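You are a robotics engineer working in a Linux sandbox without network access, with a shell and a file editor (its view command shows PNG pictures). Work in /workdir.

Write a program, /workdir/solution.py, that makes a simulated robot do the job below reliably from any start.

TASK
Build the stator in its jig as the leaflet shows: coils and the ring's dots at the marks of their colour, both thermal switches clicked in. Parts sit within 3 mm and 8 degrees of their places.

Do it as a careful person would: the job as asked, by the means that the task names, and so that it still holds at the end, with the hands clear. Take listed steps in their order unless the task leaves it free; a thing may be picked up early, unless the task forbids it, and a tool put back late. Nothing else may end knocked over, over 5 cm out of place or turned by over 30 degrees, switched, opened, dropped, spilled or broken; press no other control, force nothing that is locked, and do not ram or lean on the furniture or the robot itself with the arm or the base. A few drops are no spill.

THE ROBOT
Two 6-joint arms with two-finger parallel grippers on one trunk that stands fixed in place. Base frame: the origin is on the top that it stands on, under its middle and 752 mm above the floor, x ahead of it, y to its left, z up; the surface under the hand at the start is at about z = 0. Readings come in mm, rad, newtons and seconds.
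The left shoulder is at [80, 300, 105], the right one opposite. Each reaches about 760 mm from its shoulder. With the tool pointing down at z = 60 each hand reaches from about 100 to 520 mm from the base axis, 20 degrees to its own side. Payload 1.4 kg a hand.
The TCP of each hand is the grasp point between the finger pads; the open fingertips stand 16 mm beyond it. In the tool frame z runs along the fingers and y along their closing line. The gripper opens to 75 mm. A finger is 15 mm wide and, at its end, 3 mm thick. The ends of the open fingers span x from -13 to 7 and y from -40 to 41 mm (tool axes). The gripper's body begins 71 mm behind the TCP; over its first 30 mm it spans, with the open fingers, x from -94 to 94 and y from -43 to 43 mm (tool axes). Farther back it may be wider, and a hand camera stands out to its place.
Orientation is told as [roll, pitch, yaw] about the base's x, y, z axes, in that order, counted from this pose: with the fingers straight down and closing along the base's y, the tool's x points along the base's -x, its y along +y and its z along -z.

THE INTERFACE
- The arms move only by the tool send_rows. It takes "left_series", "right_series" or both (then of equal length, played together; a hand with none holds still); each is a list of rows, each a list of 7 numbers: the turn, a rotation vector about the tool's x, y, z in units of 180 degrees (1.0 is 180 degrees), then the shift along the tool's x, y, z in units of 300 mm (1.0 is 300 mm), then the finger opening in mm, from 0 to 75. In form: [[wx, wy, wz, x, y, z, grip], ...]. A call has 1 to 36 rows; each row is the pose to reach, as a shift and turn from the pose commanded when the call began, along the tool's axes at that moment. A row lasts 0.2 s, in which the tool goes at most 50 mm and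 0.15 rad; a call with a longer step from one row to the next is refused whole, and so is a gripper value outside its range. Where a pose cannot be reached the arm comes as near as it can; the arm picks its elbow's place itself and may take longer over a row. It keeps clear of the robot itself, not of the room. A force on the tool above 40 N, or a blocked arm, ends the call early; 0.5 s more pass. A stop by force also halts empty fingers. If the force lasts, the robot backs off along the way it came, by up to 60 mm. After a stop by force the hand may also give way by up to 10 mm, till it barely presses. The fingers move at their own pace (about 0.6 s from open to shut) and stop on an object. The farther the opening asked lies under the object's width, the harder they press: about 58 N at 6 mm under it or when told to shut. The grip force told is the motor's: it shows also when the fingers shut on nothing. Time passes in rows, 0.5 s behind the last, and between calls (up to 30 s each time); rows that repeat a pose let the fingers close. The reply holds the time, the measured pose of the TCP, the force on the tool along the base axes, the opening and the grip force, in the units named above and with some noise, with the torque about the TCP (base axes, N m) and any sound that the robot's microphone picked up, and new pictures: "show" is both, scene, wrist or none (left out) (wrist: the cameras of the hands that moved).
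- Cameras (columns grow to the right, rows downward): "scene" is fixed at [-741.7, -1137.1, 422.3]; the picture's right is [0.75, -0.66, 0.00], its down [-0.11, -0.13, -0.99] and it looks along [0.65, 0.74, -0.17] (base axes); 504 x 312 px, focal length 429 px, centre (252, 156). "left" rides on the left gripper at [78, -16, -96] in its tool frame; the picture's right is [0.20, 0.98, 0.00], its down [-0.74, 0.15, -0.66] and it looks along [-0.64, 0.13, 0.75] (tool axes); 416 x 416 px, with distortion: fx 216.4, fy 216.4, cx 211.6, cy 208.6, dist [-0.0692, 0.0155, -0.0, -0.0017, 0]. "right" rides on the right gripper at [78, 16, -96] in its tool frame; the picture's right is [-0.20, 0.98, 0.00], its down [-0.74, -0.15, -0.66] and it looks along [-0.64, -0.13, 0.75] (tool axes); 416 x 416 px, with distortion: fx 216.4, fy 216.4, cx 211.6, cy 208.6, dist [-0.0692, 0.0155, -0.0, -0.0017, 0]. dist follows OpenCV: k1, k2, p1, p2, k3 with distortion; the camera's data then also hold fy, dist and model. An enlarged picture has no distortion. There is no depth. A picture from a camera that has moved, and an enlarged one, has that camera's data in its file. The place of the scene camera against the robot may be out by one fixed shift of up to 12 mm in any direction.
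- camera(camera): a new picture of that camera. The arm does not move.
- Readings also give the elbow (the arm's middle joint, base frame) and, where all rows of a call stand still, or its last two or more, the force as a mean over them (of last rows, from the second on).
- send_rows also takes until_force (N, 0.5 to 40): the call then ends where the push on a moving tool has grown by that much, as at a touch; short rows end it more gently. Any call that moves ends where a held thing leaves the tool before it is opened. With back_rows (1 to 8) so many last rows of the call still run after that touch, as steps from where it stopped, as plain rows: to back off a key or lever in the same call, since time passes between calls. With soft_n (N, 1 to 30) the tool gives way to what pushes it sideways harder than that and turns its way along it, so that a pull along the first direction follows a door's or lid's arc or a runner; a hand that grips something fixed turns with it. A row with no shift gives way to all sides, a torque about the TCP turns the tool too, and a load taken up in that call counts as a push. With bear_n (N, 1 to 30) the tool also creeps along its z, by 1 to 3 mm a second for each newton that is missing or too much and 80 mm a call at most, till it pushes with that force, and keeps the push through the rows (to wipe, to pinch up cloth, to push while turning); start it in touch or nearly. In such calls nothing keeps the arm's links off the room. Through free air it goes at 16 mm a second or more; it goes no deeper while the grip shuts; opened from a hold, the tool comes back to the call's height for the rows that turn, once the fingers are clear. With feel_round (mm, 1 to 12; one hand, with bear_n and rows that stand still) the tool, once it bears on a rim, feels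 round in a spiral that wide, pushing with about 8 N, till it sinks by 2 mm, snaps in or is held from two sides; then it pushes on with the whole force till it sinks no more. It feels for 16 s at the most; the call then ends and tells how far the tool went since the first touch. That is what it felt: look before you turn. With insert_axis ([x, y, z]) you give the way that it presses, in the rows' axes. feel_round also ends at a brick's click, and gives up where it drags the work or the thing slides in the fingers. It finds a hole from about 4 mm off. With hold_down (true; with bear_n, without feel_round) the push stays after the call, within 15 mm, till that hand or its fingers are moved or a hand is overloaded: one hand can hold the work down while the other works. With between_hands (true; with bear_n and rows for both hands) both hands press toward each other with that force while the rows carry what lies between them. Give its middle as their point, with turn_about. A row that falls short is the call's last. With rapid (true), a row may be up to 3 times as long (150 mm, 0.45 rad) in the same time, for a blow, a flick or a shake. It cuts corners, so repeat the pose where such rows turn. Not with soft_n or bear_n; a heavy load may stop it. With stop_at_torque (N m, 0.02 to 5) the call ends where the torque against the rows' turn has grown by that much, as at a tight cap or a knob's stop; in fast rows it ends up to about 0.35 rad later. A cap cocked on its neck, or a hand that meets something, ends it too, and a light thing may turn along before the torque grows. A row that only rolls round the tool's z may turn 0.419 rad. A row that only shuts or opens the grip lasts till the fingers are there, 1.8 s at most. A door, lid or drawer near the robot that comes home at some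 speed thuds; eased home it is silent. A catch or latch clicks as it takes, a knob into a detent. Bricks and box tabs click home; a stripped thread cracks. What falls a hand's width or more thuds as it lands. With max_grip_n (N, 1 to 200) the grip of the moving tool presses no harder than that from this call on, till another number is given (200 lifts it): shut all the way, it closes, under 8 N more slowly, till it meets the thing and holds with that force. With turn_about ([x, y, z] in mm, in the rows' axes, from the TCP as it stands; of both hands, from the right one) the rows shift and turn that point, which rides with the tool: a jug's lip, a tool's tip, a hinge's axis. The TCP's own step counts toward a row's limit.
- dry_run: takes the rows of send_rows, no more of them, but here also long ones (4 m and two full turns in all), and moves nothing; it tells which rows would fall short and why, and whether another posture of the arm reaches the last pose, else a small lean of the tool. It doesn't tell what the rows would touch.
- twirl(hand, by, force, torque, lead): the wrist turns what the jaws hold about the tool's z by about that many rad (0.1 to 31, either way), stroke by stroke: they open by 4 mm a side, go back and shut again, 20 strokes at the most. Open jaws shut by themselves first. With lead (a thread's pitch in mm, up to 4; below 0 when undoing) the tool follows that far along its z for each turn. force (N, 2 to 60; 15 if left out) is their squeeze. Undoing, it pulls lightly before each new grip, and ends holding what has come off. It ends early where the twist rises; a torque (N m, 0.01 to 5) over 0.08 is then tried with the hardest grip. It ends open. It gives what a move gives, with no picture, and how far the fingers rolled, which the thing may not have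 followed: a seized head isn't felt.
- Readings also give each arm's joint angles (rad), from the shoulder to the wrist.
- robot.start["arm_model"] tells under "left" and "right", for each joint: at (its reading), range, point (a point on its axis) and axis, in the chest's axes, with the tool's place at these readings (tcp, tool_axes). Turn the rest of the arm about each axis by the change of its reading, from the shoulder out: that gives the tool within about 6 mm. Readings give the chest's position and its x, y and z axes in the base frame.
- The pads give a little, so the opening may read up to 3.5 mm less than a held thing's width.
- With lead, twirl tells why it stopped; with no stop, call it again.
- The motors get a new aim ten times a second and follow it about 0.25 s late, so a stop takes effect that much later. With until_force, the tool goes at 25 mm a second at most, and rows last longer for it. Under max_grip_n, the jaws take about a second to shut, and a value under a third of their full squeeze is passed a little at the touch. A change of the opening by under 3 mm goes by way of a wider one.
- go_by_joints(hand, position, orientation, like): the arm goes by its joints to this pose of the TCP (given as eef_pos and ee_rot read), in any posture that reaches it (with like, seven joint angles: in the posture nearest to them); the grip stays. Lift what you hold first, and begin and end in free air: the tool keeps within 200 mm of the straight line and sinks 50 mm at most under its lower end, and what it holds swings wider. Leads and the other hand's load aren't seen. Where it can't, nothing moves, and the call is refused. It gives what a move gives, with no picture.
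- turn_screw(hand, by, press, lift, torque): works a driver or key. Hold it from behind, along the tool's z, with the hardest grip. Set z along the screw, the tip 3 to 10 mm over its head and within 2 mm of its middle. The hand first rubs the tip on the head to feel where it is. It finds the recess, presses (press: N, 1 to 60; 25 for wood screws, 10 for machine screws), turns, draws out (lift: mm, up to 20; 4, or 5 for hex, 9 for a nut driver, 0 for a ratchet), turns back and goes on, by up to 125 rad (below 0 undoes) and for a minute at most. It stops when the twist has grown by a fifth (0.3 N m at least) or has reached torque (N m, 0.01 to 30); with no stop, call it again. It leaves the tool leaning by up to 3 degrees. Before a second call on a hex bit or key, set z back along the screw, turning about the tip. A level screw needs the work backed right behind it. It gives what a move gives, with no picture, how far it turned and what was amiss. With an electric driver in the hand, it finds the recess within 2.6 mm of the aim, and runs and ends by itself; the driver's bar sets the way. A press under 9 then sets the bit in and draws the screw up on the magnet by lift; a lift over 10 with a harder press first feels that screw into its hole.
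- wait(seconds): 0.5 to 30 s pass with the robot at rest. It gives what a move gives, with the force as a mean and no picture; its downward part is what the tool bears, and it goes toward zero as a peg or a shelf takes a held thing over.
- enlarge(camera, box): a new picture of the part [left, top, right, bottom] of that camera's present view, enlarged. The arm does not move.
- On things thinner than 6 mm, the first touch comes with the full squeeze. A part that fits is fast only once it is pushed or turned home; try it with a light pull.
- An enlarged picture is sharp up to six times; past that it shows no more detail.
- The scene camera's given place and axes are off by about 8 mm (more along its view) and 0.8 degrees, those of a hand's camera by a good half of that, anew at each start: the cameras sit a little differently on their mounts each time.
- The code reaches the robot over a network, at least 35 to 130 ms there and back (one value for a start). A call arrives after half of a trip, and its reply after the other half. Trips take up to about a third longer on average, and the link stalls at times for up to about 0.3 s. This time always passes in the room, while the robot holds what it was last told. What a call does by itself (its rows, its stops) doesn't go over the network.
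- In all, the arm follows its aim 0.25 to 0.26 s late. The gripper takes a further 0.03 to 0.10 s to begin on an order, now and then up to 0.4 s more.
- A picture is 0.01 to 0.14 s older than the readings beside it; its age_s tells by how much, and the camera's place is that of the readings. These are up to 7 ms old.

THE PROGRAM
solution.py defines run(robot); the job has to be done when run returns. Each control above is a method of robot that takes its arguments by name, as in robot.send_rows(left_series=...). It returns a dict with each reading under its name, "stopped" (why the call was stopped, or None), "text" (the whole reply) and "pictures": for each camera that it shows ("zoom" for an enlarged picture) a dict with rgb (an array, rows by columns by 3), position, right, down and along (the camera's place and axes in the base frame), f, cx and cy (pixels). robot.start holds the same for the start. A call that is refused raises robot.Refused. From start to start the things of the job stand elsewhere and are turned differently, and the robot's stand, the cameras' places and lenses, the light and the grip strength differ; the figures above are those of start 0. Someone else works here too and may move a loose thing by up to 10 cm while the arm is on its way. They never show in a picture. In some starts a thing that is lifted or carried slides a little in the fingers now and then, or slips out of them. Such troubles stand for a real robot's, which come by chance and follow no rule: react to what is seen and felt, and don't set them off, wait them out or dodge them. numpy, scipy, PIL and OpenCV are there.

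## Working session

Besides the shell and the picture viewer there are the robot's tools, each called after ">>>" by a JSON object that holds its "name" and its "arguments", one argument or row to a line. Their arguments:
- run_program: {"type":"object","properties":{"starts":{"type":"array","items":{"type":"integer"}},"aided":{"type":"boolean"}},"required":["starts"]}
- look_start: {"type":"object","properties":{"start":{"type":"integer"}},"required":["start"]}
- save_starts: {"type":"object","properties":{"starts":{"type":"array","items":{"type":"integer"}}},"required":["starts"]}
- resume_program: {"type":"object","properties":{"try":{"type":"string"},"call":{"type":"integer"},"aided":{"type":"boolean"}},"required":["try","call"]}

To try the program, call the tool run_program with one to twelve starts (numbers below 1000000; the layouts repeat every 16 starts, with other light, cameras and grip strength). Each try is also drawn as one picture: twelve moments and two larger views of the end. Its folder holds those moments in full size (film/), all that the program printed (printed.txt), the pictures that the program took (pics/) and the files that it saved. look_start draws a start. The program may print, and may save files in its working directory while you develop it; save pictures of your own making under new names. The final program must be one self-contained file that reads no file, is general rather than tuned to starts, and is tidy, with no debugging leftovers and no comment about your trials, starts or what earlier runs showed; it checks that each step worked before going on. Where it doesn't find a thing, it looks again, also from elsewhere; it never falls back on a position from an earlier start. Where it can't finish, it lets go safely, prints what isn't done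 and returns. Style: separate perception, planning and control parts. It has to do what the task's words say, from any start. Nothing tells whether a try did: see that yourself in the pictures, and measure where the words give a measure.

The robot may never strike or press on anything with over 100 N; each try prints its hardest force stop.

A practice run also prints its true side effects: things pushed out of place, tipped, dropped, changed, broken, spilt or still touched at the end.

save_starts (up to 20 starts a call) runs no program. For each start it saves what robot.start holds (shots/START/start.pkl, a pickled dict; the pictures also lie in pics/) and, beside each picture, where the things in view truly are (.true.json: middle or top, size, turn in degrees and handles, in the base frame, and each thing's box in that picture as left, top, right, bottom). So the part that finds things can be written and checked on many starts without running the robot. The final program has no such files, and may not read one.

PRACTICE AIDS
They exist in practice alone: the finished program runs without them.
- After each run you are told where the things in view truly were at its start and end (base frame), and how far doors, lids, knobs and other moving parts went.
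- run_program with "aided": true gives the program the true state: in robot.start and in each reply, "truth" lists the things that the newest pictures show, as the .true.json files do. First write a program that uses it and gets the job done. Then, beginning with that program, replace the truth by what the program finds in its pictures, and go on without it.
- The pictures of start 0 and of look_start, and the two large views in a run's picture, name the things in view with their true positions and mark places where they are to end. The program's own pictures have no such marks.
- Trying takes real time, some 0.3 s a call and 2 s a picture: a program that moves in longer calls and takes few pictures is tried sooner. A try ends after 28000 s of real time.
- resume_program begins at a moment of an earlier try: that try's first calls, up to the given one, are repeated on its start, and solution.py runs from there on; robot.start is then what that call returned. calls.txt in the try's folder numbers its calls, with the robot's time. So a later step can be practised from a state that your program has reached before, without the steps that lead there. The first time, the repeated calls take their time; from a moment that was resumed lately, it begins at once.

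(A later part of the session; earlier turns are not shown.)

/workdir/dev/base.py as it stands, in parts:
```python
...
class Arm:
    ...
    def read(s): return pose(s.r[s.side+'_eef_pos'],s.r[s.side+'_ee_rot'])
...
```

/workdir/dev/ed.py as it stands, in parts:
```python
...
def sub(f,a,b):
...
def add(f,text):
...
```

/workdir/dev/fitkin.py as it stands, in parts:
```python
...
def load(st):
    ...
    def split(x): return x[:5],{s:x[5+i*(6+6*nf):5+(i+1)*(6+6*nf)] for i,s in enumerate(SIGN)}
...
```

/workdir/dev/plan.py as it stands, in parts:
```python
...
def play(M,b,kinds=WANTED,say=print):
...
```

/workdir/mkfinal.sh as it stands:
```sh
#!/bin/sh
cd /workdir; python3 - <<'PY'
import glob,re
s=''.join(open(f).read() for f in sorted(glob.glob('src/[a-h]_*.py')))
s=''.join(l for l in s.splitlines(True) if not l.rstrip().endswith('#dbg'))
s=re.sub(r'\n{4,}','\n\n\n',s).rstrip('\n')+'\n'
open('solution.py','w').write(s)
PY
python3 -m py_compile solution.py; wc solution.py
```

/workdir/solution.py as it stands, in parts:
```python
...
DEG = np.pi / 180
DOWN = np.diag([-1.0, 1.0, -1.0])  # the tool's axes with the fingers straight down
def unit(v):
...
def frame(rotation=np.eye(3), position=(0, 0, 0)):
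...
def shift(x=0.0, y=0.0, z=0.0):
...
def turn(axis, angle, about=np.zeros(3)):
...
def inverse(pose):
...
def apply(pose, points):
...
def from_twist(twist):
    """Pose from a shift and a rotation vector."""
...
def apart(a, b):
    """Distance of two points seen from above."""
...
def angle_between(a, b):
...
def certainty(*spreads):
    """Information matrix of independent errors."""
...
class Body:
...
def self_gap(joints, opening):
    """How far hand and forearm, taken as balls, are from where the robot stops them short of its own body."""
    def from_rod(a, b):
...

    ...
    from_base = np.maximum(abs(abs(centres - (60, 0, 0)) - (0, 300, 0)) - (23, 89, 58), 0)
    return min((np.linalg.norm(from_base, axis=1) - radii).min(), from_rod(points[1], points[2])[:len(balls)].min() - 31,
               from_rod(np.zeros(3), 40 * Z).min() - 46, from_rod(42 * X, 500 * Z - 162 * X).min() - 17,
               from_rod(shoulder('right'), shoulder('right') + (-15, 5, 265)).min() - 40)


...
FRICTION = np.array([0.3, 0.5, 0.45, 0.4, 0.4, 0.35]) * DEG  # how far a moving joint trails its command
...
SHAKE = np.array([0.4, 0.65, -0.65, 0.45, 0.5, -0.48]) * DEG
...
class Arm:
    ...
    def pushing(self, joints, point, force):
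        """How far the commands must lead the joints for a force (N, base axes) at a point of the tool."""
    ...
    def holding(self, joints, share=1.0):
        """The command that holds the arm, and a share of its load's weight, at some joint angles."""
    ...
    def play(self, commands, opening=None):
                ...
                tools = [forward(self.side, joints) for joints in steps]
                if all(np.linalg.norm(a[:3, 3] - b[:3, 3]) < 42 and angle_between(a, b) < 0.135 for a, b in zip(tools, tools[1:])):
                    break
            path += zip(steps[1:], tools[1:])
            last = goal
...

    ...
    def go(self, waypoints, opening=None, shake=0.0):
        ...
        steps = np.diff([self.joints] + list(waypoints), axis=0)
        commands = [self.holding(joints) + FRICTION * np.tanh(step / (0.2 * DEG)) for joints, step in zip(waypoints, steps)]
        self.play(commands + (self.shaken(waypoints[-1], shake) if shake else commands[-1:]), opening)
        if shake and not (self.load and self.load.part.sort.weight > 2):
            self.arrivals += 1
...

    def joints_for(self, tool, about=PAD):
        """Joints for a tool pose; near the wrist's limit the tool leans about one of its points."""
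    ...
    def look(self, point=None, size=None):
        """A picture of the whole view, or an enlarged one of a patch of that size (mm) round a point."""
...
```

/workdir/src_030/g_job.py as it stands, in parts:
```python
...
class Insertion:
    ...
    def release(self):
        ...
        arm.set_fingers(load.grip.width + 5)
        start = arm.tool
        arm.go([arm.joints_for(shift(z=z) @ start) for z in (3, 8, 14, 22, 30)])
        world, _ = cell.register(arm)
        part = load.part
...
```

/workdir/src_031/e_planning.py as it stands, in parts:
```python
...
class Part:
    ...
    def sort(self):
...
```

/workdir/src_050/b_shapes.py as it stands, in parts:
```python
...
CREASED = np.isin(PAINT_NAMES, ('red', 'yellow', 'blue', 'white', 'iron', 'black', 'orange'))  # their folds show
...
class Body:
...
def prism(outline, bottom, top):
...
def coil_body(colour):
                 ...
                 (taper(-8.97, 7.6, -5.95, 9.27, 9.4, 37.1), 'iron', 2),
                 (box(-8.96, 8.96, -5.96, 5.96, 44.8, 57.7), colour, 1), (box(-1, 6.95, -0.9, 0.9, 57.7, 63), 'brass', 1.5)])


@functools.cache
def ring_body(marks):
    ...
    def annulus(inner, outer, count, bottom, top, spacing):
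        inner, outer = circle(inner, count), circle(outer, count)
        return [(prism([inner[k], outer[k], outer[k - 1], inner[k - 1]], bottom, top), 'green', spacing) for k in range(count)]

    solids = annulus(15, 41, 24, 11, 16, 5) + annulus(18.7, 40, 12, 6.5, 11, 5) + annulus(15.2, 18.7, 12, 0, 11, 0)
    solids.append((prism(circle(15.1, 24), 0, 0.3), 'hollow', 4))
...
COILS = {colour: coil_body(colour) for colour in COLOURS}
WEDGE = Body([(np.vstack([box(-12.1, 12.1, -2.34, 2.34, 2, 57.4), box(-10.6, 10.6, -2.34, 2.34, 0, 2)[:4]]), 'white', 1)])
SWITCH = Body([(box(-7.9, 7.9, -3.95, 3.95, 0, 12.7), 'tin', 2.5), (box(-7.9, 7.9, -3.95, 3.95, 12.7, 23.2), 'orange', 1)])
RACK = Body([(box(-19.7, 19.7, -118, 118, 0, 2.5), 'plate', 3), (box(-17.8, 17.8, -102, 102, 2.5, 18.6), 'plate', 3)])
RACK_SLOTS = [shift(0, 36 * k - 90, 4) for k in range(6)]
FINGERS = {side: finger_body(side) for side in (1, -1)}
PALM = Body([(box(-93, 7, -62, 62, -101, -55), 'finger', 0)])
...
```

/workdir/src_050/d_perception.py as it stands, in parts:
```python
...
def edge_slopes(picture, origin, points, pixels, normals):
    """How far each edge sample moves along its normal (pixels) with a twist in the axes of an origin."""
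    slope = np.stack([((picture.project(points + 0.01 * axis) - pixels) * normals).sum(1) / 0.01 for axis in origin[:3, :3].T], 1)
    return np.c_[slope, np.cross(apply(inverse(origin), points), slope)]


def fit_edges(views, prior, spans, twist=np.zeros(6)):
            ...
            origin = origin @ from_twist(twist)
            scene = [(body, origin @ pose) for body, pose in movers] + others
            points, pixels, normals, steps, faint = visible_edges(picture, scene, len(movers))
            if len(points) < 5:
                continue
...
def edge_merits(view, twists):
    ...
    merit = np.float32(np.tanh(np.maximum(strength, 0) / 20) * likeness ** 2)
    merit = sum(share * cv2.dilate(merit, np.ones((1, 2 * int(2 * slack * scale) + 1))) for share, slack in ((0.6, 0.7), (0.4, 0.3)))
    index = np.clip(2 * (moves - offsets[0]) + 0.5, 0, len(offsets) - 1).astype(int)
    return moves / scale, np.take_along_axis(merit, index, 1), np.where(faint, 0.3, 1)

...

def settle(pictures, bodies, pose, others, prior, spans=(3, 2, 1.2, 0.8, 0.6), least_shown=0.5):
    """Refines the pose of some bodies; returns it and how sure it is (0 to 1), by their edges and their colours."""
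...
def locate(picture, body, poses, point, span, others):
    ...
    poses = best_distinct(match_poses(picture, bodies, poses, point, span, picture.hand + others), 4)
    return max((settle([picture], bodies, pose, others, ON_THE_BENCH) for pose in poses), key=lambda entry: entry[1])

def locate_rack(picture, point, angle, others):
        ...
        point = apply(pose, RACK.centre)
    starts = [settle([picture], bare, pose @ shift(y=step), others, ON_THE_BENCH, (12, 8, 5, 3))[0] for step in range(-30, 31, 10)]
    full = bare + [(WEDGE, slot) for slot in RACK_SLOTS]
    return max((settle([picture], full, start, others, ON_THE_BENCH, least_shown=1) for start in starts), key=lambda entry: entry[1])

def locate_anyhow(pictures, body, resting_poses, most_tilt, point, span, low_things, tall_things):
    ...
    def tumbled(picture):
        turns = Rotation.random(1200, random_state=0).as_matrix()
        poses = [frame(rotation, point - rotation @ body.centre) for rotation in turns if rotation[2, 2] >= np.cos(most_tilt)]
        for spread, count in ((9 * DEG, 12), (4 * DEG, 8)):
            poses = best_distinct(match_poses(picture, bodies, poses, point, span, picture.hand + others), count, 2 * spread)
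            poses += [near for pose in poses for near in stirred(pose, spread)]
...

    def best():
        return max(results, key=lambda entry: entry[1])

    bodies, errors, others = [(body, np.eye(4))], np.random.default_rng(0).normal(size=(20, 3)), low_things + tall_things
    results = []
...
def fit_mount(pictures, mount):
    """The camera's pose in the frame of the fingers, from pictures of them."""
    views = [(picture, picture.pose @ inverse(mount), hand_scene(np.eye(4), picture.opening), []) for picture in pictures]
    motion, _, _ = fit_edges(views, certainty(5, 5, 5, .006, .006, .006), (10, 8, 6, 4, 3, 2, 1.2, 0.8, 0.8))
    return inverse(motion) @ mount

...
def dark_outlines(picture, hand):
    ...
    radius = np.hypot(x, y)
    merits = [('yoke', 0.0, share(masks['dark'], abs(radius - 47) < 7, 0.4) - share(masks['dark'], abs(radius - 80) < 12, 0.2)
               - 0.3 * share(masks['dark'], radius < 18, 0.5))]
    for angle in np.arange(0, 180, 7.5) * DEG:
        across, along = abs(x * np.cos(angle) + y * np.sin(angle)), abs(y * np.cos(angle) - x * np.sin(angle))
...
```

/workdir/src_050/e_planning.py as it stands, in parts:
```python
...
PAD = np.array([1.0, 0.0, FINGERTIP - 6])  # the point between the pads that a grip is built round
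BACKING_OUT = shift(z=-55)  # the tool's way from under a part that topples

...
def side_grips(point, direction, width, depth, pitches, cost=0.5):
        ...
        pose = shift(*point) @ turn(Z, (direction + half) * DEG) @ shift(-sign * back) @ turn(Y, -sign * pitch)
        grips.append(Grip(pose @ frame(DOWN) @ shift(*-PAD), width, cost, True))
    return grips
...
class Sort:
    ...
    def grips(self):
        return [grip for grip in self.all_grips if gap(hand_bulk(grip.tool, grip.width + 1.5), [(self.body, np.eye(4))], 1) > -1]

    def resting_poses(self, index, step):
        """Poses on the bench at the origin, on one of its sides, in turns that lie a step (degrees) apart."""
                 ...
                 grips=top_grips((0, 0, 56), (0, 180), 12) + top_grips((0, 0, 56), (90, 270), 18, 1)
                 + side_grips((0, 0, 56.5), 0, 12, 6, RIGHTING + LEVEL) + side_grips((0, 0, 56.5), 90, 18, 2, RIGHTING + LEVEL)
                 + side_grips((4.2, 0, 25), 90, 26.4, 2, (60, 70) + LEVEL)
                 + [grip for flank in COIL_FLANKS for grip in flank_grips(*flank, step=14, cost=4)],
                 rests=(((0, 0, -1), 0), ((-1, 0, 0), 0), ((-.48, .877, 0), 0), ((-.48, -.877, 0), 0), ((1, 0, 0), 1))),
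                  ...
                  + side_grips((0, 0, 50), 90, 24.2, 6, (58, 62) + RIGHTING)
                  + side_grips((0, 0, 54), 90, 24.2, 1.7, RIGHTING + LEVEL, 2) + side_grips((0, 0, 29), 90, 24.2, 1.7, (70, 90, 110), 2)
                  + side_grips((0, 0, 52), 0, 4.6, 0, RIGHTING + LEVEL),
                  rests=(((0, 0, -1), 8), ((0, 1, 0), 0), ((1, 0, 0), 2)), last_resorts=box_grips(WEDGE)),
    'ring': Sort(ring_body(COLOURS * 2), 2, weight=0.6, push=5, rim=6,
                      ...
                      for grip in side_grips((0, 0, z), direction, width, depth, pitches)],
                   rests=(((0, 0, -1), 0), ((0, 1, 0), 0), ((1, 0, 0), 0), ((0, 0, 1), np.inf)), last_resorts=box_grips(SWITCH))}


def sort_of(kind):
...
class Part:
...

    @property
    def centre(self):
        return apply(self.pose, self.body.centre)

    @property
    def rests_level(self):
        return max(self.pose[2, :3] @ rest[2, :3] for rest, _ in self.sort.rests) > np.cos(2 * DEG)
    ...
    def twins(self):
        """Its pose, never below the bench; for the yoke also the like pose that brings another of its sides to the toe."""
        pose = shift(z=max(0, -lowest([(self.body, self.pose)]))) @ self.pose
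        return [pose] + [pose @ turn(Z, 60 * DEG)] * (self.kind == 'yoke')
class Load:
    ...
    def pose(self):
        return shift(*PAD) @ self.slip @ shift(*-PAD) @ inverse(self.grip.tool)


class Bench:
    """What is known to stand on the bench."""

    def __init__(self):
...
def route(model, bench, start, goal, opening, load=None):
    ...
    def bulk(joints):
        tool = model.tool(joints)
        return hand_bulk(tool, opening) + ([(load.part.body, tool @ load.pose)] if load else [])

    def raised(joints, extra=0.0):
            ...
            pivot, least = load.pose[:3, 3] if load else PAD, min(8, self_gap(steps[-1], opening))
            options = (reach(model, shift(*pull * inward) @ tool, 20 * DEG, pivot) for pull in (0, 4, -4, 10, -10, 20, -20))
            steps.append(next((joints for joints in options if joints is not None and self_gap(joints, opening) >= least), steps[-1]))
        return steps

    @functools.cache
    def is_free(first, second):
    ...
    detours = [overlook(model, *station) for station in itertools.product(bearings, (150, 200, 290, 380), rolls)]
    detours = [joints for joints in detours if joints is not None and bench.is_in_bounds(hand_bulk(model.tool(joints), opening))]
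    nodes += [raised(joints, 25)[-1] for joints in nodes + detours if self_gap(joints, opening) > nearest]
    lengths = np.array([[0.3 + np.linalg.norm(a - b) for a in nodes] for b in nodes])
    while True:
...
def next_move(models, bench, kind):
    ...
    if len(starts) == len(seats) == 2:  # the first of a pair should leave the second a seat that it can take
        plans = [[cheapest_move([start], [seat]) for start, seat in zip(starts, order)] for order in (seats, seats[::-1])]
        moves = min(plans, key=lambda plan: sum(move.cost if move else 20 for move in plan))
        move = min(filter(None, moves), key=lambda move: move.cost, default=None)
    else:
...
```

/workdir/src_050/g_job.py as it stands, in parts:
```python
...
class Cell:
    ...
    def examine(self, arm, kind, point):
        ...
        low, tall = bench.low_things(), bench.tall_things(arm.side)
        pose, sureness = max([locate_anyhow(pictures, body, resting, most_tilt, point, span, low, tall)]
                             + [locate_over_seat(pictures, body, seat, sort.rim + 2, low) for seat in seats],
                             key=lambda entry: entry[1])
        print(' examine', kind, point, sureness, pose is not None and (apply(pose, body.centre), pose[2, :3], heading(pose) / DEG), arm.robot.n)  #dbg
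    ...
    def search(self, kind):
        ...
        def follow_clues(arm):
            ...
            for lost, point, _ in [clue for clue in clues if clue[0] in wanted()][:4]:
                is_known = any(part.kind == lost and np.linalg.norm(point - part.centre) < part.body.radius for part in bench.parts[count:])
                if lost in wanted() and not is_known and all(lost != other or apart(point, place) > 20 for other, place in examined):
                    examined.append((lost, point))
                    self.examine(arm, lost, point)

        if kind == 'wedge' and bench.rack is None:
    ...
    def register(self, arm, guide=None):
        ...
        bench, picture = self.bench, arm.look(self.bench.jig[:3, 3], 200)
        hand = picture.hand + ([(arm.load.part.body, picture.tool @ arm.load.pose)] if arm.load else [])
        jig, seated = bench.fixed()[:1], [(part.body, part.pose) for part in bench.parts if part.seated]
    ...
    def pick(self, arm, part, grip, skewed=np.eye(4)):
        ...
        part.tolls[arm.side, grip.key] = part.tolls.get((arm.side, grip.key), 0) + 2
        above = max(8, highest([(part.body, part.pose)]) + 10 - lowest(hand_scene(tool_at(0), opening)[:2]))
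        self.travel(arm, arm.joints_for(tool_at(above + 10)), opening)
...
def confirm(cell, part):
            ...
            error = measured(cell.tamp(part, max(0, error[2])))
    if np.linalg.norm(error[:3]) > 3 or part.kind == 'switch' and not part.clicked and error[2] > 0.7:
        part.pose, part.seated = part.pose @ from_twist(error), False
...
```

```bash
cd /workdir && cp -r src src_051 && cat > dev/do.py <<'E'
import glob,re
from ed import *
F={f.split('/')[-1][0]:f for f in glob.glob('/workdir/src/*.py')}
R={}
def r(key,text):
    f,a,*b=key.replace('-',':').split(':');R.setdefault(f,[]).append((int(a),int(b[0]) if b else int(a),text.strip('\n')))
r('b:115','''
                 (box(-8.96, 8.96, -5.96, 5.96, 44.8, 57.7), colour, 1),
                 (box(-1, 6.95, -0.9, 0.9, 57.7, 63), 'brass', 1.5)])''')
r('b:123','''
        return [(prism([inner[k], outer[k], outer[k - 1], inner[k - 1]], bottom, top), 'green', spacing)
                for k in range(count)]''')
r('b:143-144','''
WEDGE = Body([(np.vstack([box(-12.1, 12.1, -2.34, 2.34, 2, 57.4), box(-10.6, 10.6, -2.34, 2.34, 0, 2)[:4]]),
               'white', 1)])
SWITCH = Body([(box(-7.9, 7.9, -3.95, 3.95, 0, 12.7), 'tin', 2.5),
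               (box(-7.9, 7.9, -3.95, 3.95, 12.7, 23.2), 'orange', 1)])''')
r('c:69','''
    return min((np.linalg.norm(from_base, axis=1) - radii).min(),
               from_rod(points[1], points[2])[:len(balls)].min() - 31,''')
r('c:76','''
    centres = np.array([points[1:3].mean(0), points[2:4].mean(0), points[3], apply(tool, (-40, 0, -110))])''')
r('c:87-90','''
    EXPECTED = np.r_[0, 0, 0, 0, -0.9 * DEG, 0,
                     np.zeros(6),
                     np.array([0, .045, .07, .33, .85, 0]) * DEG,
                     np.array([-.175, -.03, -.012, -.02, -.06, -.05]) * DEG,
                     np.zeros(6)]
    SPREAD = np.r_[3, 3, 3, .015, .015, 1e-4,
                   np.full(6, 0.04),
                   np.array([1e-3, .02, .03, .12, .2, .03]) * DEG,
                   np.array([.025, .02, .01, .01, .02, .02]) * DEG,
                   1, 1, 1.5, .005, .005, .005]''')
r('d:109','''
    rays = np.vstack([sights, unit(sights + aside), unit(sights - aside)])
    reach, paints, normals, _ = cast(scene, picture.eye, rays)''')
r('d:114-115','''
    in_sight = reach[:len(points)] > np.linalg.norm(points - picture.eye, axis=1) - 0.3
    contrasting = (one != other) | CREASED[one] & ((face * next_face).sum(1) < 0.5)
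    keep = in_sight & contrasting & (np.linalg.norm(across, axis=1) > 0.25)''')
r('d:124','''
    """Offsets along the normals within a span of pixels; at each, how strong and how alike the step in colour is."""''')
r('d:141','''
    peaks = (here >= before) & (here > after) & (likeness > 0.5)
    merit = peaks * here * likeness * np.exp(-0.75 * (offsets / span) ** 2)''')
r('d:149','''
    slope = np.stack([((picture.project(points + 0.01 * axis) - pixels) * normals).sum(1) / 0.01
                      for axis in origin[:3, :3].T], 1)''')
r('d:194','''
    scene = [(body, origin @ pose) for body, pose in movers] + others
    points, pixels, normals, steps, faint = visible_edges(picture, scene, len(movers))''')
r('d:198','''
    span = min(abs(moves).max(), 20 * scale) + 1
    offsets, strength, likeness = edge_profiles(picture, pixels, normals, steps, faint, span)''')
r('d:200','''
    merit = sum(share * cv2.dilate(merit, np.ones((1, 2 * int(2 * slack * scale) + 1)))
                for share, slack in ((0.6, 0.7), (0.4, 0.3)))''')
r('d:217','''
    """How a held body has moved between the pads: hardly, unless a slide or turn fits the picture clearly better."""''')
r('d:223','''
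    tolls = (0.15 * (slides > 0) + 0.01 * slides + 0.02 * np.maximum(rises, 0)
             + (0.1 if may_have_turned else 0.3) * (turns > 0) + 0.3 * turns)''')
r('d:227','''
    prior = certainty(along, .15, along, .002, about, .002)
    motion, _, share = fit_edges([view], prior, (1.2, 0.8, 0.6, 0.6), twists[best])''')
r('d:266','''
    free = (reach > np.linalg.norm(point - picture.eye) - 10) & picture.inside(pixels)
    tints = tint(picture.sample(pixels))''')
r('d:327','''
    views = [(picture, origin, movers, picture.hand + others) for picture in pictures]
    motion, _, share = fit_edges(views, prior, spans)''')
r('d:335','''
    by_colour = np.clip(agreement @ shown / (shown.sum() + 1e-6) / 0.55, 0, 1)
    return pose, share * by_colour * min(1, shown.max() / least_shown)''')
r('d:351','''
    starts = [settle([picture], bare, pose @ shift(y=step), others, ON_THE_BENCH, (12, 8, 5, 3))[0]
              for step in range(-30, 31, 10)]''')
r('d:353','''
    return surest(settle([picture], full, start, others, ON_THE_BENCH, least_shown=1) for start in starts)''')
r('d:363','''
        poses = [frame(rotation, point - rotation @ body.centre) for rotation in turns
                 if rotation[2, 2] >= np.cos(most_tilt)]''')
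r('d:365','''
            matches = match_poses(picture, bodies, poses, point, span, picture.hand + others)
            poses = best_distinct(matches, count, 2 * spread)''')
r('d:380','''
        aside = unit(np.cross(sight, other_sight))
        twists = twist_grid(np.arange(-25, 25, 0.7), np.arange(-2, 2.1), 0, 0, 0, 0)''')
r('d:395','''
    bodies, others = [(body, np.eye(4))], low_things + tall_things
    errors = np.random.default_rng(0).normal(size=(20, 3))''')
r('d:402','''
            starts = stirred(best()[0], 6 * DEG)
            results += [refined(start, *pictures[::(-1) ** k], ANYHOW) for k, start in enumerate(starts)]''')
r('d:410-413','''
    """Of the two poses in which a fallen wedge covers the same place, that in which its cut corners show darker."""
    def brightness(pose):
        total = 0.0
        for picture in pictures:
            corners = box(-11.6, 11.6, 0, 0, 0.6, 0.6) + 2.3 * Y * np.sign(apply(inverse(pose), picture.eye)[1])
            total += picture.sample(picture.project(apply(pose, corners))[None]).sum()
        return total''')
r('d:422-423','''
        view = picture, seat, [(body, np.eye(4))], picture.hand + others
        start = seat @ search_edges(view, lifts, certainty(1, 1, 3, .01, .01, .02))[0]
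        results.append(settle(pictures, [(body, np.eye(4))], start, others, certainty(1, 1, 2, .01, .01, .02),
                              spans=(1, 0.6), least_shown=0.12))''')
r('d:452','''
            normal = slope.T @ slope + certainty(30, 30, 10, .05, .05, .3)
            step = np.linalg.solve(normal, slope.T @ (pixels - now).ravel())''')
r('d:467','''
            is_as_expected = expected is None or marks == expected[1] and angle_between(start, expected[0]) < 30 * DEG
            if marks[0] == 'red' and is_as_expected:''')
r('d:478','''
    views = [(picture, picture.pose @ inverse(mount), hand_scene(np.eye(4), picture.opening), [])
             for picture in pictures]''')
r('d:531-532','''
    merits = [('yoke', 0.0, share(masks['dark'], abs(radius - 47) < 7, 0.4)
               - share(masks['dark'], abs(radius - 80) < 12, 0.2) - 0.3 * share(masks['dark'], radius < 18, 0.5))]''')
r('d:546','''
    """Places where a kind of part's colour shows and no known thing explains it: (kind, point, no heading)."""''')
r('d:553','''
    # kind, its mask, the paints that look alike, its height, and its least and greatest area
    signs = [('ring', 'green', ['green'], 14, 500, 6000),
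             ('switch', 'orange', ['orange', 'copper', 'red', 'yellow', 'brass'], 12, 35, 450),''')
r('d:565','''
    rings = [prism(circle(share * radius, 24), 0, 0)[:24] for share in (0.2, 0.4, 0.6, 0.8, 1)]
    spots = point * (1, 1, 0) + np.vstack(rings)''')
r('e:20','''
        self.key = width, *np.round(apply(tool, PAD) / 8), *np.round(2 * tool[:3, 1:3].ravel())  # shared by like grips''')
r('e:25','''
    return [Grip(shift(*point) @ turn(Z, direction * DEG) @ turn(Y, -pitch * DEG) @ PADS_DOWN, width, cost, False)''')
r('e:42','''
    grips = side_grips((0, 0, 0), 0, width, depth, range(48, 133, step))
    return [Grip(pose @ grip.tool, width, cost, True) for grip in grips]''')
r('e:55-56','''
COLLAR_GRIPS = [Grip(turn(X, np.pi) @ turn(Z, direction * DEG) @ shift(-1, 0, 2.7) @ turn(Y, 46 * DEG) @ PADS_DOWN,
                     37, 0, True) for direction in range(0, 360, 15)]  # on the ring as it lies upside down''')
r('e:83','''
        return [grip for grip in self.all_grips
                if gap(hand_bulk(grip.tool, grip.width + 1.5), [(self.body, np.eye(4))], 1) > -1]''')
r('e:93','''
        aside = shift(*self.slack * (1, side), self.rim)
        return toe, aside @ turn(X, -side * self.lean[1], toe) @ turn(Y, self.lean[0], toe)''')
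r('e:98','''
               ((10.4, 0, 23), X, Y, 36.4, 6), ((5, 11, 23), Y, Z, 46, 3.5), ((5, -11, 23), Y, Z, 46, 3.5)]  # winding''')
r('e:101-102','''
                 grips=[grip for k in range(0, 360, 60) for side in (1, -1)
                        for grip in top_grips(turned(np.array([45.5, 8 * side, 20]), k), [k - 90 * side], 11)]),''')
r('e:105','''
                 + side_grips((0, 0, 56.5), 0, 12, 6, RIGHTING + LEVEL)
                 + side_grips((0, 0, 56.5), 90, 18, 2, RIGHTING + LEVEL)''')
r('e:112','''
                  + side_grips((0, 0, 54), 90, 24.2, 1.7, RIGHTING + LEVEL, 2)
                  + side_grips((0, 0, 29), 90, 24.2, 1.7, (70, 90, 110), 2)''')
r('e:124','''
                   rests=(((0, 0, -1), 0), ((0, 1, 0), 0), ((1, 0, 0), 0), ((0, 0, 1), np.inf)),
                   last_resorts=box_grips(SWITCH))}''')
r('e:150','''
        """Its pose, never below the bench; for the yoke also the like pose that brings another side to the toe."""''')
r('e:205','''
        corners = np.vstack([apply(pose, body.corners) for body, pose in hand])
        out = np.hypot(*apply(inverse(self.jig), corners)[:, :2].T).max()''')
r('e:259','''
    """The tool moved as nearly upward as a part between its open fingers allows, or half way toward its own axis."""''')
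r('e:304-305','''
        distance, offset, slope, roll = random.uniform((200, -1.5, -0.2, -1.6), (380, 1.5, 0.6, 1.6))
        tool = looking_at(model, centre, distance, bearing_to(model.side, centre) + offset, slope, roll)''')
r('e:336-337','''
            options = (reach(model, shift(*pull * inward) @ tool, 20 * DEG, pivot)
                       for pull in (0, 4, -4, 10, -10, 20, -20))
            options = (joints for joints in options if joints is not None and self_gap(joints, opening) >= least)
            steps.append(next(options, steps[-1]))''')
r('e:361','''
    detours = [joints for joints in detours
               if joints is not None and bench.is_in_bounds(hand_bulk(model.tool(joints), opening))]''')
r('e:419-420','''
        lean = 0 if is_seat else 10 * DEG
        self.costs = np.array([posture_cost(models[side], pose @ grip.tool, grip.width + self.spare, lean)
                               + (grip.cost + toll) / 2 + 5 * (is_seat and grip.is_sideways)
                               for side, grip in self.ways])''')
r('e:424-427','''
        def cost_at(lift):
            tool = shift(z=lift) @ self.pose @ grip.tool
            return lift / 10 + clearance_cost(self.bench, side, self.others, tool, grip.width + self.spare)

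        side, grip = self.ways[way]
        may_drop = self.is_seat and grip.is_sideways
        lifts = [0] + [lift for lift in (10, 20, 30) if may_drop and lift < self.part.sort.rim - 15]
        cost, self.lifts[way] = min((cost_at(lift), lift) for lift in lifts)''')
r('e:441','''
    """The first carry of the cheapest chain from a start, by way of stops on the bench, to a seat; or None."""''')
r('e:483','''
        plans = [[cheapest_move([start], [seat]) for start, seat in zip(starts, order)]
                 for order in (seats, seats[::-1])]''')
r('e:506','''
        cost = (posture_cost(models[side], pose @ grip.tool @ skewed, grip.width + 10) + abs(angle) / 10
                + part.tolls.get((side, grip.key), 0))''')
r('e:510-511','''
        if cost >= least:
            break
        cost += clearance_cost(bench, side, others, pose @ grip.tool @ skewed, grip.width + 10)
        if cost < least:
            best, least = (side, grip, skewed), cost''')
r('e:526','''
    """Where and how a held part can be set on the bench, or None; at a pinch, in a pose from which it topples."""''')
r('e:534','''
    pitch = OVERTURN if load.grip in COLLAR_GRIPS else 0
    poses.append((15, toppling(turn(Y, pitch) @ frame(DOWN)), [np.eye(4), BACKING_OUT]))''')
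r('e:542','''
            clearances = (clearance_cost(bench, model.side, bench.low_things(part), tool, opening) for tool in tools)
            if cost < np.inf and all(clearance < 2 for clearance in clearances):''')
r('e:550','''
        scene = hand_bulk(shift(z=-depth) @ tool, load.grip.width) + load.scene(shift(z=-depth) @ tool)''')
r('f:65','''
        centre = apply(self.load.pose, part.body.centre)
        return joints + self.trim + self.pushing(joints, centre, share * part.sort.weight * Z)''')
r('f:84','''
                if all(np.linalg.norm(a[:3, 3] - b[:3, 3]) < 42 and angle_between(a, b) < 0.135
                       for a, b in itertools.pairwise(tools)):''')
r('f:114','''
        commands = [self.holding(joints) + FRICTION * np.tanh(step / (0.2 * DEG))
                    for joints, step in zip(waypoints, steps)]''')
r('f:140-141','''
        swings = [dither * (-1) ** (k // 2) for k in range(len(forces) - 1)] + [0]
        self.play([self.holding(joints) + self.pushing(joints, point, force) + SHAKE * swing
                   for force, swing in zip(forces, swings)])''')
r('g:9','''
SNUG = [(.2, 4), (.4, 4), (.6, 4), (.8, 4), *[(1, 4)] * 5, (.7, 5), (.5, 6), *[(.3, 7)] * 4]  # share of the pull, push''')
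r('g:49','''
        is_low = lowest(hand_scene(arm.tool, 0)) < self.bench.ceiling() - 8
        if is_low and opening is not None and opening > arm.width + 3:  # rise before the fingers open''')
r('g:113','''
        """What the arm's view hints at, by dark outlines and by some kinds' colours: (kind, point, heading or None)."""''')
r('g:116-117','''
        clues = [clue for clue in dark_outlines(picture, picture.hand) if not is_hidden(clue[1], picture.eye, known)]
        clues += colour_patches(picture, known, kinds)
        return [clue for clue in clues if apart(clue[1], bench.jig[:3, 3]) < WORK_RADIUS]''')
r('g:125','''
            picture = arm.look(point, 2 * body.radius + 50)
            pose, sureness = locate(picture, body, poses, point, 27, self.bench.low_things())''')
r('g:137-138','''
                    and not is_hidden(point, eye, fresh) and apart(point, bench.jig[:3, 3]) > 90
                    and all(apart(point, part.centre) > 25 for part in bench.parts))''')
r('g:165','''
        """Takes the arms over the bench, first near and then far, while that is needed; yields one at each station."""''')
r('g:206','''
        """Looks for parts that have gone astray, first round where the last one was; tells if a kind is complete."""''')
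r('g:216-217','''
                is_known = any(part.kind == lost and np.linalg.norm(point - part.centre) < part.body.radius
                               for part in bench.parts[count:])
                was_examined = any(lost == other and apart(point, place) <= 20 for other, place in examined)
                if lost in wanted() and not is_known and not was_examined:''')
r('g:228','''
                neighbours = [part for part in bench.parts[:count] if apart(part.centre, spot) < 120]
                for part in [part for part in neighbours if not part.seated]:''')
r('g:238-239','''
                    places = [spot] + [apply(seat, self.body_of(kind).centre) for seat in bench.seats(kind)]
                    self.examine(arm, kind, min(places, key=lambda point: apart(point, spot) + 60 * (point is spot)))''')
r('g:250','''
        return colour_agreement(lens, part.scene, hand_scene(tool, arm.width) + self.bench.low_things(part))[1] > 0.65''')
r('g:257','''
            height, tilt = (.35, .0015) if part.rests_level else (.9, .01)
            prior = certainty(.9, .9, height, tilt, tilt, .014)''')
r('g:287','''
        others = picture.hand + self.bench.low_things(load.part)
        view = picture, picture.tool @ shift(*PAD), load.scene(shift(*-PAD)), others''')
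r('g:326-327','''
        view = picture, world @ part.pose, [(part.body, np.eye(4))], picture.hand + others
        motion, _, share = search_edges(view, lifts, certainty(.5, .5, 3, .01, .01, .02))''')
r('g:360-362','''
        is_low = part.pose[2, 2] < 0.5 and lowest(hand_scene(tool_at(0), opening)) < lowest(part.scene) + 2
        if grip.is_sideways and is_low or grip in COLLAR_GRIPS:  # little to hold it by: go down till the tips touch
            forces = [-force * Z for force in (1, 2, 2, 2, 2)]
            arm.bear(arm.joints_for(tool_at(0) @ shift(*aim)), FINGERTIP * Z, forces, 0.5)''')
r('g:371','''
        start = arm.tool
        arm.load = Load(part, grip, from_twist(slip * (1, 0, 1, 0, 1, 0)))  # the pads have squared it up''')
r('g:398','''
        if not is_vacant(picture, centre, load.part.body.radius, picture.hand + load.scene(picture.tool)):''')
r('g:420','''
        top = min(highest(part.scene), apply(tool, PAD)[2] + 9)
        tool = shift(z=top - lowest(hand_scene(tool, 0)[:2])) @ tool''')
r('g:424','''
        forces = [-1.3 * part.sort.push * share * Z for share in PRESS]
        arm.bear(arm.joints_for(world @ tool), FINGERTIP * Z, forces, 0.5)''')
r('g:512','''
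            slack = max(2.5, self.sort.rim / 8)
            return self.part.clicked or goal == self.release_height and self.offset()[2] < goal + slack''')
r('g:577','''
            may_carry = arm.load.parkings <= 3 and not arm.has_lost_hold
            goal = parking_pose(arm.model, cell.bench, arm.load) if may_carry else None''')
r('g:646','''
    parkings = [functools.partial(cell.park, arm) for arm in cell.arms_in_turn]
    for step in [functools.partial(free_hands, cell), *parkings]:''')
for f,items in R.items():
    L=open(F[f]).read().split('\n')
    for a,b,t in sorted(items,reverse=True): L[a-1:b]=t.split('\n')
    open(F[f],'w').write('\n'.join(L))
sub('e_planning.py',"BACKING_OUT = shift","PADS_DOWN = frame(DOWN) @ shift(*-PAD)  # the tool, fingers down, with that point at the origin\nBACKING_OUT = shift")
sub('e_planning.py',"Grip(pose @ frame(DOWN) @ shift(*-PAD), width","Grip(pose @ PADS_DOWN, width")
sub('e_planning.py','''    @property
    def rests_level(self):''','''    @property
    def scene(self):
        return [(self.body, self.pose)]

    @property
    def rests_level(self):''')
sub('e_planning.py',"-lowest([(self.body, self.pose)])","-lowest(self.scene)")
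sub('e_planning.py','''@ inverse(self.grip.tool)

''','''@ inverse(self.grip.tool)

    def scene(self, tool):
        return [(self.part.body, tool @ self.pose)]

''')
sub('e_planning.py',"([(load.part.body, tool @ load.pose)] if load else [])","(load.scene(tool) if load else [])")
sub('g_job.py',"([(arm.load.part.body, picture.tool @ arm.load.pose)] if arm.load else [])","(arm.load.scene(picture.tool) if arm.load else [])")
sub('g_job.py',"highest([(part.body, part.pose)]) + 10","highest(part.scene) + 10")
add('b_shapes.py','''
def is_hidden(point, eye, scene):
    """Whether the line of sight to a point meets something in a scene."""
    return cast(scene, eye, unit(point - eye)[None])[3][0] >= 0
''')
sub('d_perception.py',"def settle(",'''def surest(findings):
    """The best of some (pose, sureness) pairs."""
    return max(findings, key=lambda finding: finding[1])


def settle(''')
sub('d_perception.py',"max((settle([picture], bodies, pose, others, ON_THE_BENCH) for pose in poses), key=lambda entry: entry[1])","surest(settle([picture], bodies, pose, others, ON_THE_BENCH) for pose in poses)")
sub('d_perception.py','''    def best():
        return max(results, key=lambda entry: entry[1])

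''','')
sub('d_perception.py',"    return max(results, key=lambda entry: entry[1])","    return surest(results)")
s=open(F['d']).read().replace('best()','surest(results)');open(F['d'],'w').write(s)
sub('g_job.py','''        pose, sureness = max([locate_anyhow(pictures, body, resting, most_tilt, point, span, low, tall)]
                             + [locate_over_seat(pictures, body, seat, sort.rim + 2, low) for seat in seats],
                             key=lambda entry: entry[1])''','''        pose, sureness = surest([locate_anyhow(pictures, body, resting, most_tilt, point, span, low, tall)]
                                + [locate_over_seat(pictures, body, seat, sort.rim + 2, low) for seat in seats])''')
sub('g_job.py','''    if np.linalg.norm(error[:3]) > 3 or part.kind''','''    aside = apart(apply(from_twist(error), part.body.centre), part.body.centre)
    if np.hypot(aside, max(0, error[2])) > 3 or part.kind''')
E
cd dev && python3 do.py && cd .. && ./mkfinal.sh && python3 dev/lint.py; awk 'length>120 {print FNR": "$0}' solution.py; diff src_051/d_perception.py src/d_perception.py | grep -A3 -B3 surest | head -90; cat dev/reg.sh dev/plan.py
```

```text
  2527  16308 131493 solution.py
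2494 print(f'{kind}: {failure}')
2511 print(f'withdrawing: {failure}')
2524 print(f'giving up: {failure}')
2527 print('not done: ' + ', '.join(left_over) if left_over else 'the stator is built')
912:         results += [refined(levelled(surest(results)[0]), *pair, ON_ANY_LEVEL) for pair in itertools.permutations(pictures)]
>     free = (reach > np.linalg.norm(point - picture.eye) - 10) & picture.inside(pixels)
>     tints = tint(picture.sample(pixels))
322a333,337
> def surest(findings):
>     """The best of some (pose, sureness) pairs."""
>     return max(findings, key=lambda finding: finding[1])
> 
--
342c359
<     return max((settle([picture], bodies, pose, others, ON_THE_BENCH) for pose in poses), key=lambda entry: entry[1])
---
>     return surest(settle([picture], bodies, pose, others, ON_THE_BENCH) for pose in poses)
351c368,369
<     starts = [settle([picture], bare, pose @ shift(y=step), others, ON_THE_BENCH, (12, 8, 5, 3))[0] for step in range(-30, 31, 10)]
---
--
353c371
<     return max((settle([picture], full, start, others, ON_THE_BENCH, least_shown=1) for start in starts), key=lambda entry: entry[1])
---
>     return surest(settle([picture], full, start, others, ON_THE_BENCH, least_shown=1) for start in starts)
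363c381,382
<         poses = [frame(rotation, point - rotation @ body.centre) for rotation in turns if rotation[2, 2] >= np.cos(most_tilt)]
---
--
<         results += [refined(levelled(best()[0]), *pair, ON_ANY_LEVEL) for pair in itertools.permutations(pictures)]
<         if best()[1] > 0.7:
---
>         if 0.15 < surest(results)[1] < 0.75:
>             starts = stirred(surest(results)[0], 6 * DEG)
>             results += [refined(start, *pictures[::(-1) ** k], ANYHOW) for k, start in enumerate(starts)]
>         results += [refined(levelled(surest(results)[0]), *pair, ON_ANY_LEVEL) for pair in itertools.permutations(pictures)]
>         if surest(results)[1] > 0.7:
406c426
<     return best()
---
>     return surest(results)
410c430
<     """Of the two poses in which a fallen wedge covers the same place, that in which its cut corners show darker than the square ones."""
---
--
>         start = seat @ search_edges(view, lifts, certainty(1, 1, 3, .01, .01, .02))[0]
>         results.append(settle(pictures, [(body, np.eye(4))], start, others, certainty(1, 1, 2, .01, .01, .02),
>                               spans=(1, 0.6), least_shown=0.12))
>     return surest(results)
452c477,478
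<             step = np.linalg.solve(slope.T @ slope + certainty(30, 30, 10, .05, .05, .3), slope.T @ (pixels - now).ravel())
---
(python3 dev/t15.py "{'042_start8':None,'042_start7':None,'041_start6':None,'041_start11':[117,159,242,272,421,439,483,563,574,511,525]}" > /tmp/a.txt &  python3 dev/t15.py "{'041_start12':[261,355,383,387,407,446,552,560,617,379,637]}" > /tmp/b.txt; wait); cat /tmp/a.txt /tmp/b.txt | sed 's/array//g;s/np.float64//' | cut -c1-200
exec(open('/workdir/dev/sl.py').read())
def truth(n):
    T={}
    for f in glob.glob(f'/workdir/shots/{n}/pics/*.true.json'):
        for t in json.load(open(f))['things']: T[(t['name'],tuple(t['centre']))]=t['yaw']
    return T
def nominal():
    st=pickle.load(open('/workdir/shots/0/start.pkl','rb'));M={}
    for s in SIDES:
        M[s]=ArmModel(s,inverse(reading(st,s))@camera_reading(st['pictures'][s]))
    return M
def bench_of(n):
    b=Bench();T=truth(n);W=sorted([(p,y) for (k,p),y in T.items() if 'wedge' in k]);mid=np.mean([W[0][0],W[-1][0]],0);a=W[0][1]*DEG
    R=shift(*mid[:2])@turn(Z,a);b.rack=RACK,R;b.marks=COLOURS*2
    b.jig=R@shift(-73,258,8)@turn(Z,np.pi/2)
    b.parts=[Part('wedge',WEDGE,R@s) for s in RACK_SLOTS]
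    for (k,p),y in T.items():
        kind=k.split()[0] if 'coil' in k else k.split()[-1]
        if kind in WANTED and kind!='wedge':
            body={'yoke':YOKE,'switch':SWITCH,'ring':ring_body(b.marks),**COILS}[kind]
            b.parts.append(Part(kind,body,shift(*p[:2])@turn(Z,y*DEG)@shift(*-body.centre[:2])))
    return b
def play(M,b,kinds=WANTED,say=print):
    for kind in kinds:
        out=[]
        while b.loose(kind) and b.seats(kind):
            t=time.time();m=next_move(M,b,kind)
            if not m: out.append('NONE%s'%b.loose(kind)[0].centre[:2].round());b.parts.remove(b.loose(kind)[0]);continue
            tl=lambda p:round(np.arccos(-(p@m.grip.tool)[2,2])/DEG)
            out.append('%s%s%.1f[%d,%d%s]%s'%(m.side[0],'' if m.is_final else '>',m.cost,tl(m.start),tl(m.goal),' L%d'%m.lift if m.lift else '','(%ds)'%(time.time()-t) if time.time()-t>4 else ''))
            m.part.pose,m.part.seated=m.goal,m.is_final
        if out: say(' ',kind,' '.join(out))
if __name__=='__main__' and len(sys.argv)>1:
    M=nominal()
    for n in eval(sys.argv[1]):
        L=[];play(M,bench_of(n),say=lambda *a:L.append(' '.join(a[1:])));print(n,' | '.join(L),flush=True)
```

```bash
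cd /workdir && cat > dev/do.py <<'E'
from ed import *
sub('d_perception.py','''        results += [refined(levelled(surest(results)[0]), *pair, ON_ANY_LEVEL) for pair in itertools.permutations(pictures)]
''','''        start = levelled(surest(results)[0])
        results += [refined(start, *pair, ON_ANY_LEVEL) for pair in itertools.permutations(pictures)]
''')
E
cd dev && python3 do.py && cd .. && ./mkfinal.sh && (python3 dev/plan.py "range(0,16,3)" > /tmp/p_new.txt; sh dev/reg.sh > /tmp/r_new.txt); mv src src_new; cp -r src_051 src; (python3 dev/plan.py "range(0,16,3)" > /tmp/p_old.txt; sh dev/reg.sh > /tmp/r_old.txt); rm -r src; mv src_new src; diff <(sed 's/([0-9]*s)//g' /tmp/p_old.txt) <(sed 's/([0-9]*s)//g' /tmp/p_new.txt) && echo plans same; diff /tmp/r_old.txt /tmp/r_new.txt | head -20; wc -l /tmp/r_new.txt /tmp/p_new.txt; head -3 /tmp/r_new.txt
```

```text
  2528  16311 131515 solution.py
plans same
3c3
< 042_start8 591 switch 0.07 -> 0.81 (([441.7, -73.8,   3. ]), ([-0., -1.,  0.]), 9) 3s
---
> 042_start8 591 switch 0.07 -> 0.81 (([441.7, -73.8,   3. ]), ([-0., -1.,  0.]), 9) 2s
14,17c14,17
< 041_start11 511 wedge 0.26 -> 0.00 (([-89.3, 522.9,  31.3]), ([ 0., -0.,  1.]), 9) 3s
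< 041_start11 525 wedge 0.30 -> 0.30 (([-67.6, 264.9,   9.8]), ([-1.,  0.,  0.]), 9) 4s
< 041_start11 563 wedge 0.16 -> 0.97 (([ 410.8, -268.9,   33.7]), ([-0., -0.,  1.]), (-6.9)) 2s
< 041_start11 574 wedge 0.68 -> 0.00 (([ 415.8, -217.5,    2.3]), ([ 0., -1.,  0.]), (-1.9)) 3s
---
> 041_start11 511 wedge 0.26 -> 0.00 (([-89.3, 522.9,  31.3]), ([ 0., -0.,  1.]), 9) 2s
> 041_start11 525 wedge 0.30 -> 0.30 (([-67.6, 264.9,   9.8]), ([-1.,  0.,  0.]), 9) 3s
> 041_start11 563 wedge 0.16 -> 0.97 (([ 410.8, -268.9,   33.7]), ([-0., -0.,  1.]), (-6.9)) 1s
> 041_start11 574 wedge 0.68 -> 0.00 (([ 415.8, -217.5,    2.3]), ([ 0., -1.,  0.]), (-1.9)) 2s
22,24c22,24
< 041_start12 387 wedge 0.00 -> 0.00 (([333.4, -95.1,  29.7]), ([0., 0., 1.]), (-5.5)) 5s
< 041_start12 407 wedge 0.42 -> 1.04 (([ 406.9, -265. ,   32.5]), ([-0.,  0.,  1.]), (-6.2)) 3s
< 041_start12 446 wedge 0.36 -> 0.00 (([-98.5,  97.3,  -4.9]), ([-0., -1., -0.]), 9) 4s
---
> 041_start12 387 wedge 0.00 -> 0.00 (([333.4, -95.1,  29.7]), ([0., 0., 1.]), (-5.5)) 4s
  28 /tmp/r_new.txt
   6 /tmp/p_new.txt
  34 total
042_start8 579 switch 0.49 -> 0.80 (([441.2, -73.8,   3.5]), ([ 0., -1.,  0.]), 9) 3s
042_start8 585 switch 0.55 -> 0.79 (([440.9, -73.7,   3.6]), ([ 0., -1.,  0.]), 9) 3s
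042_start8 591 switch 0.07 -> 0.81 (([441.7, -73.8,   3. ]), ([-0., -1.,  0.]), 9) 2s
```

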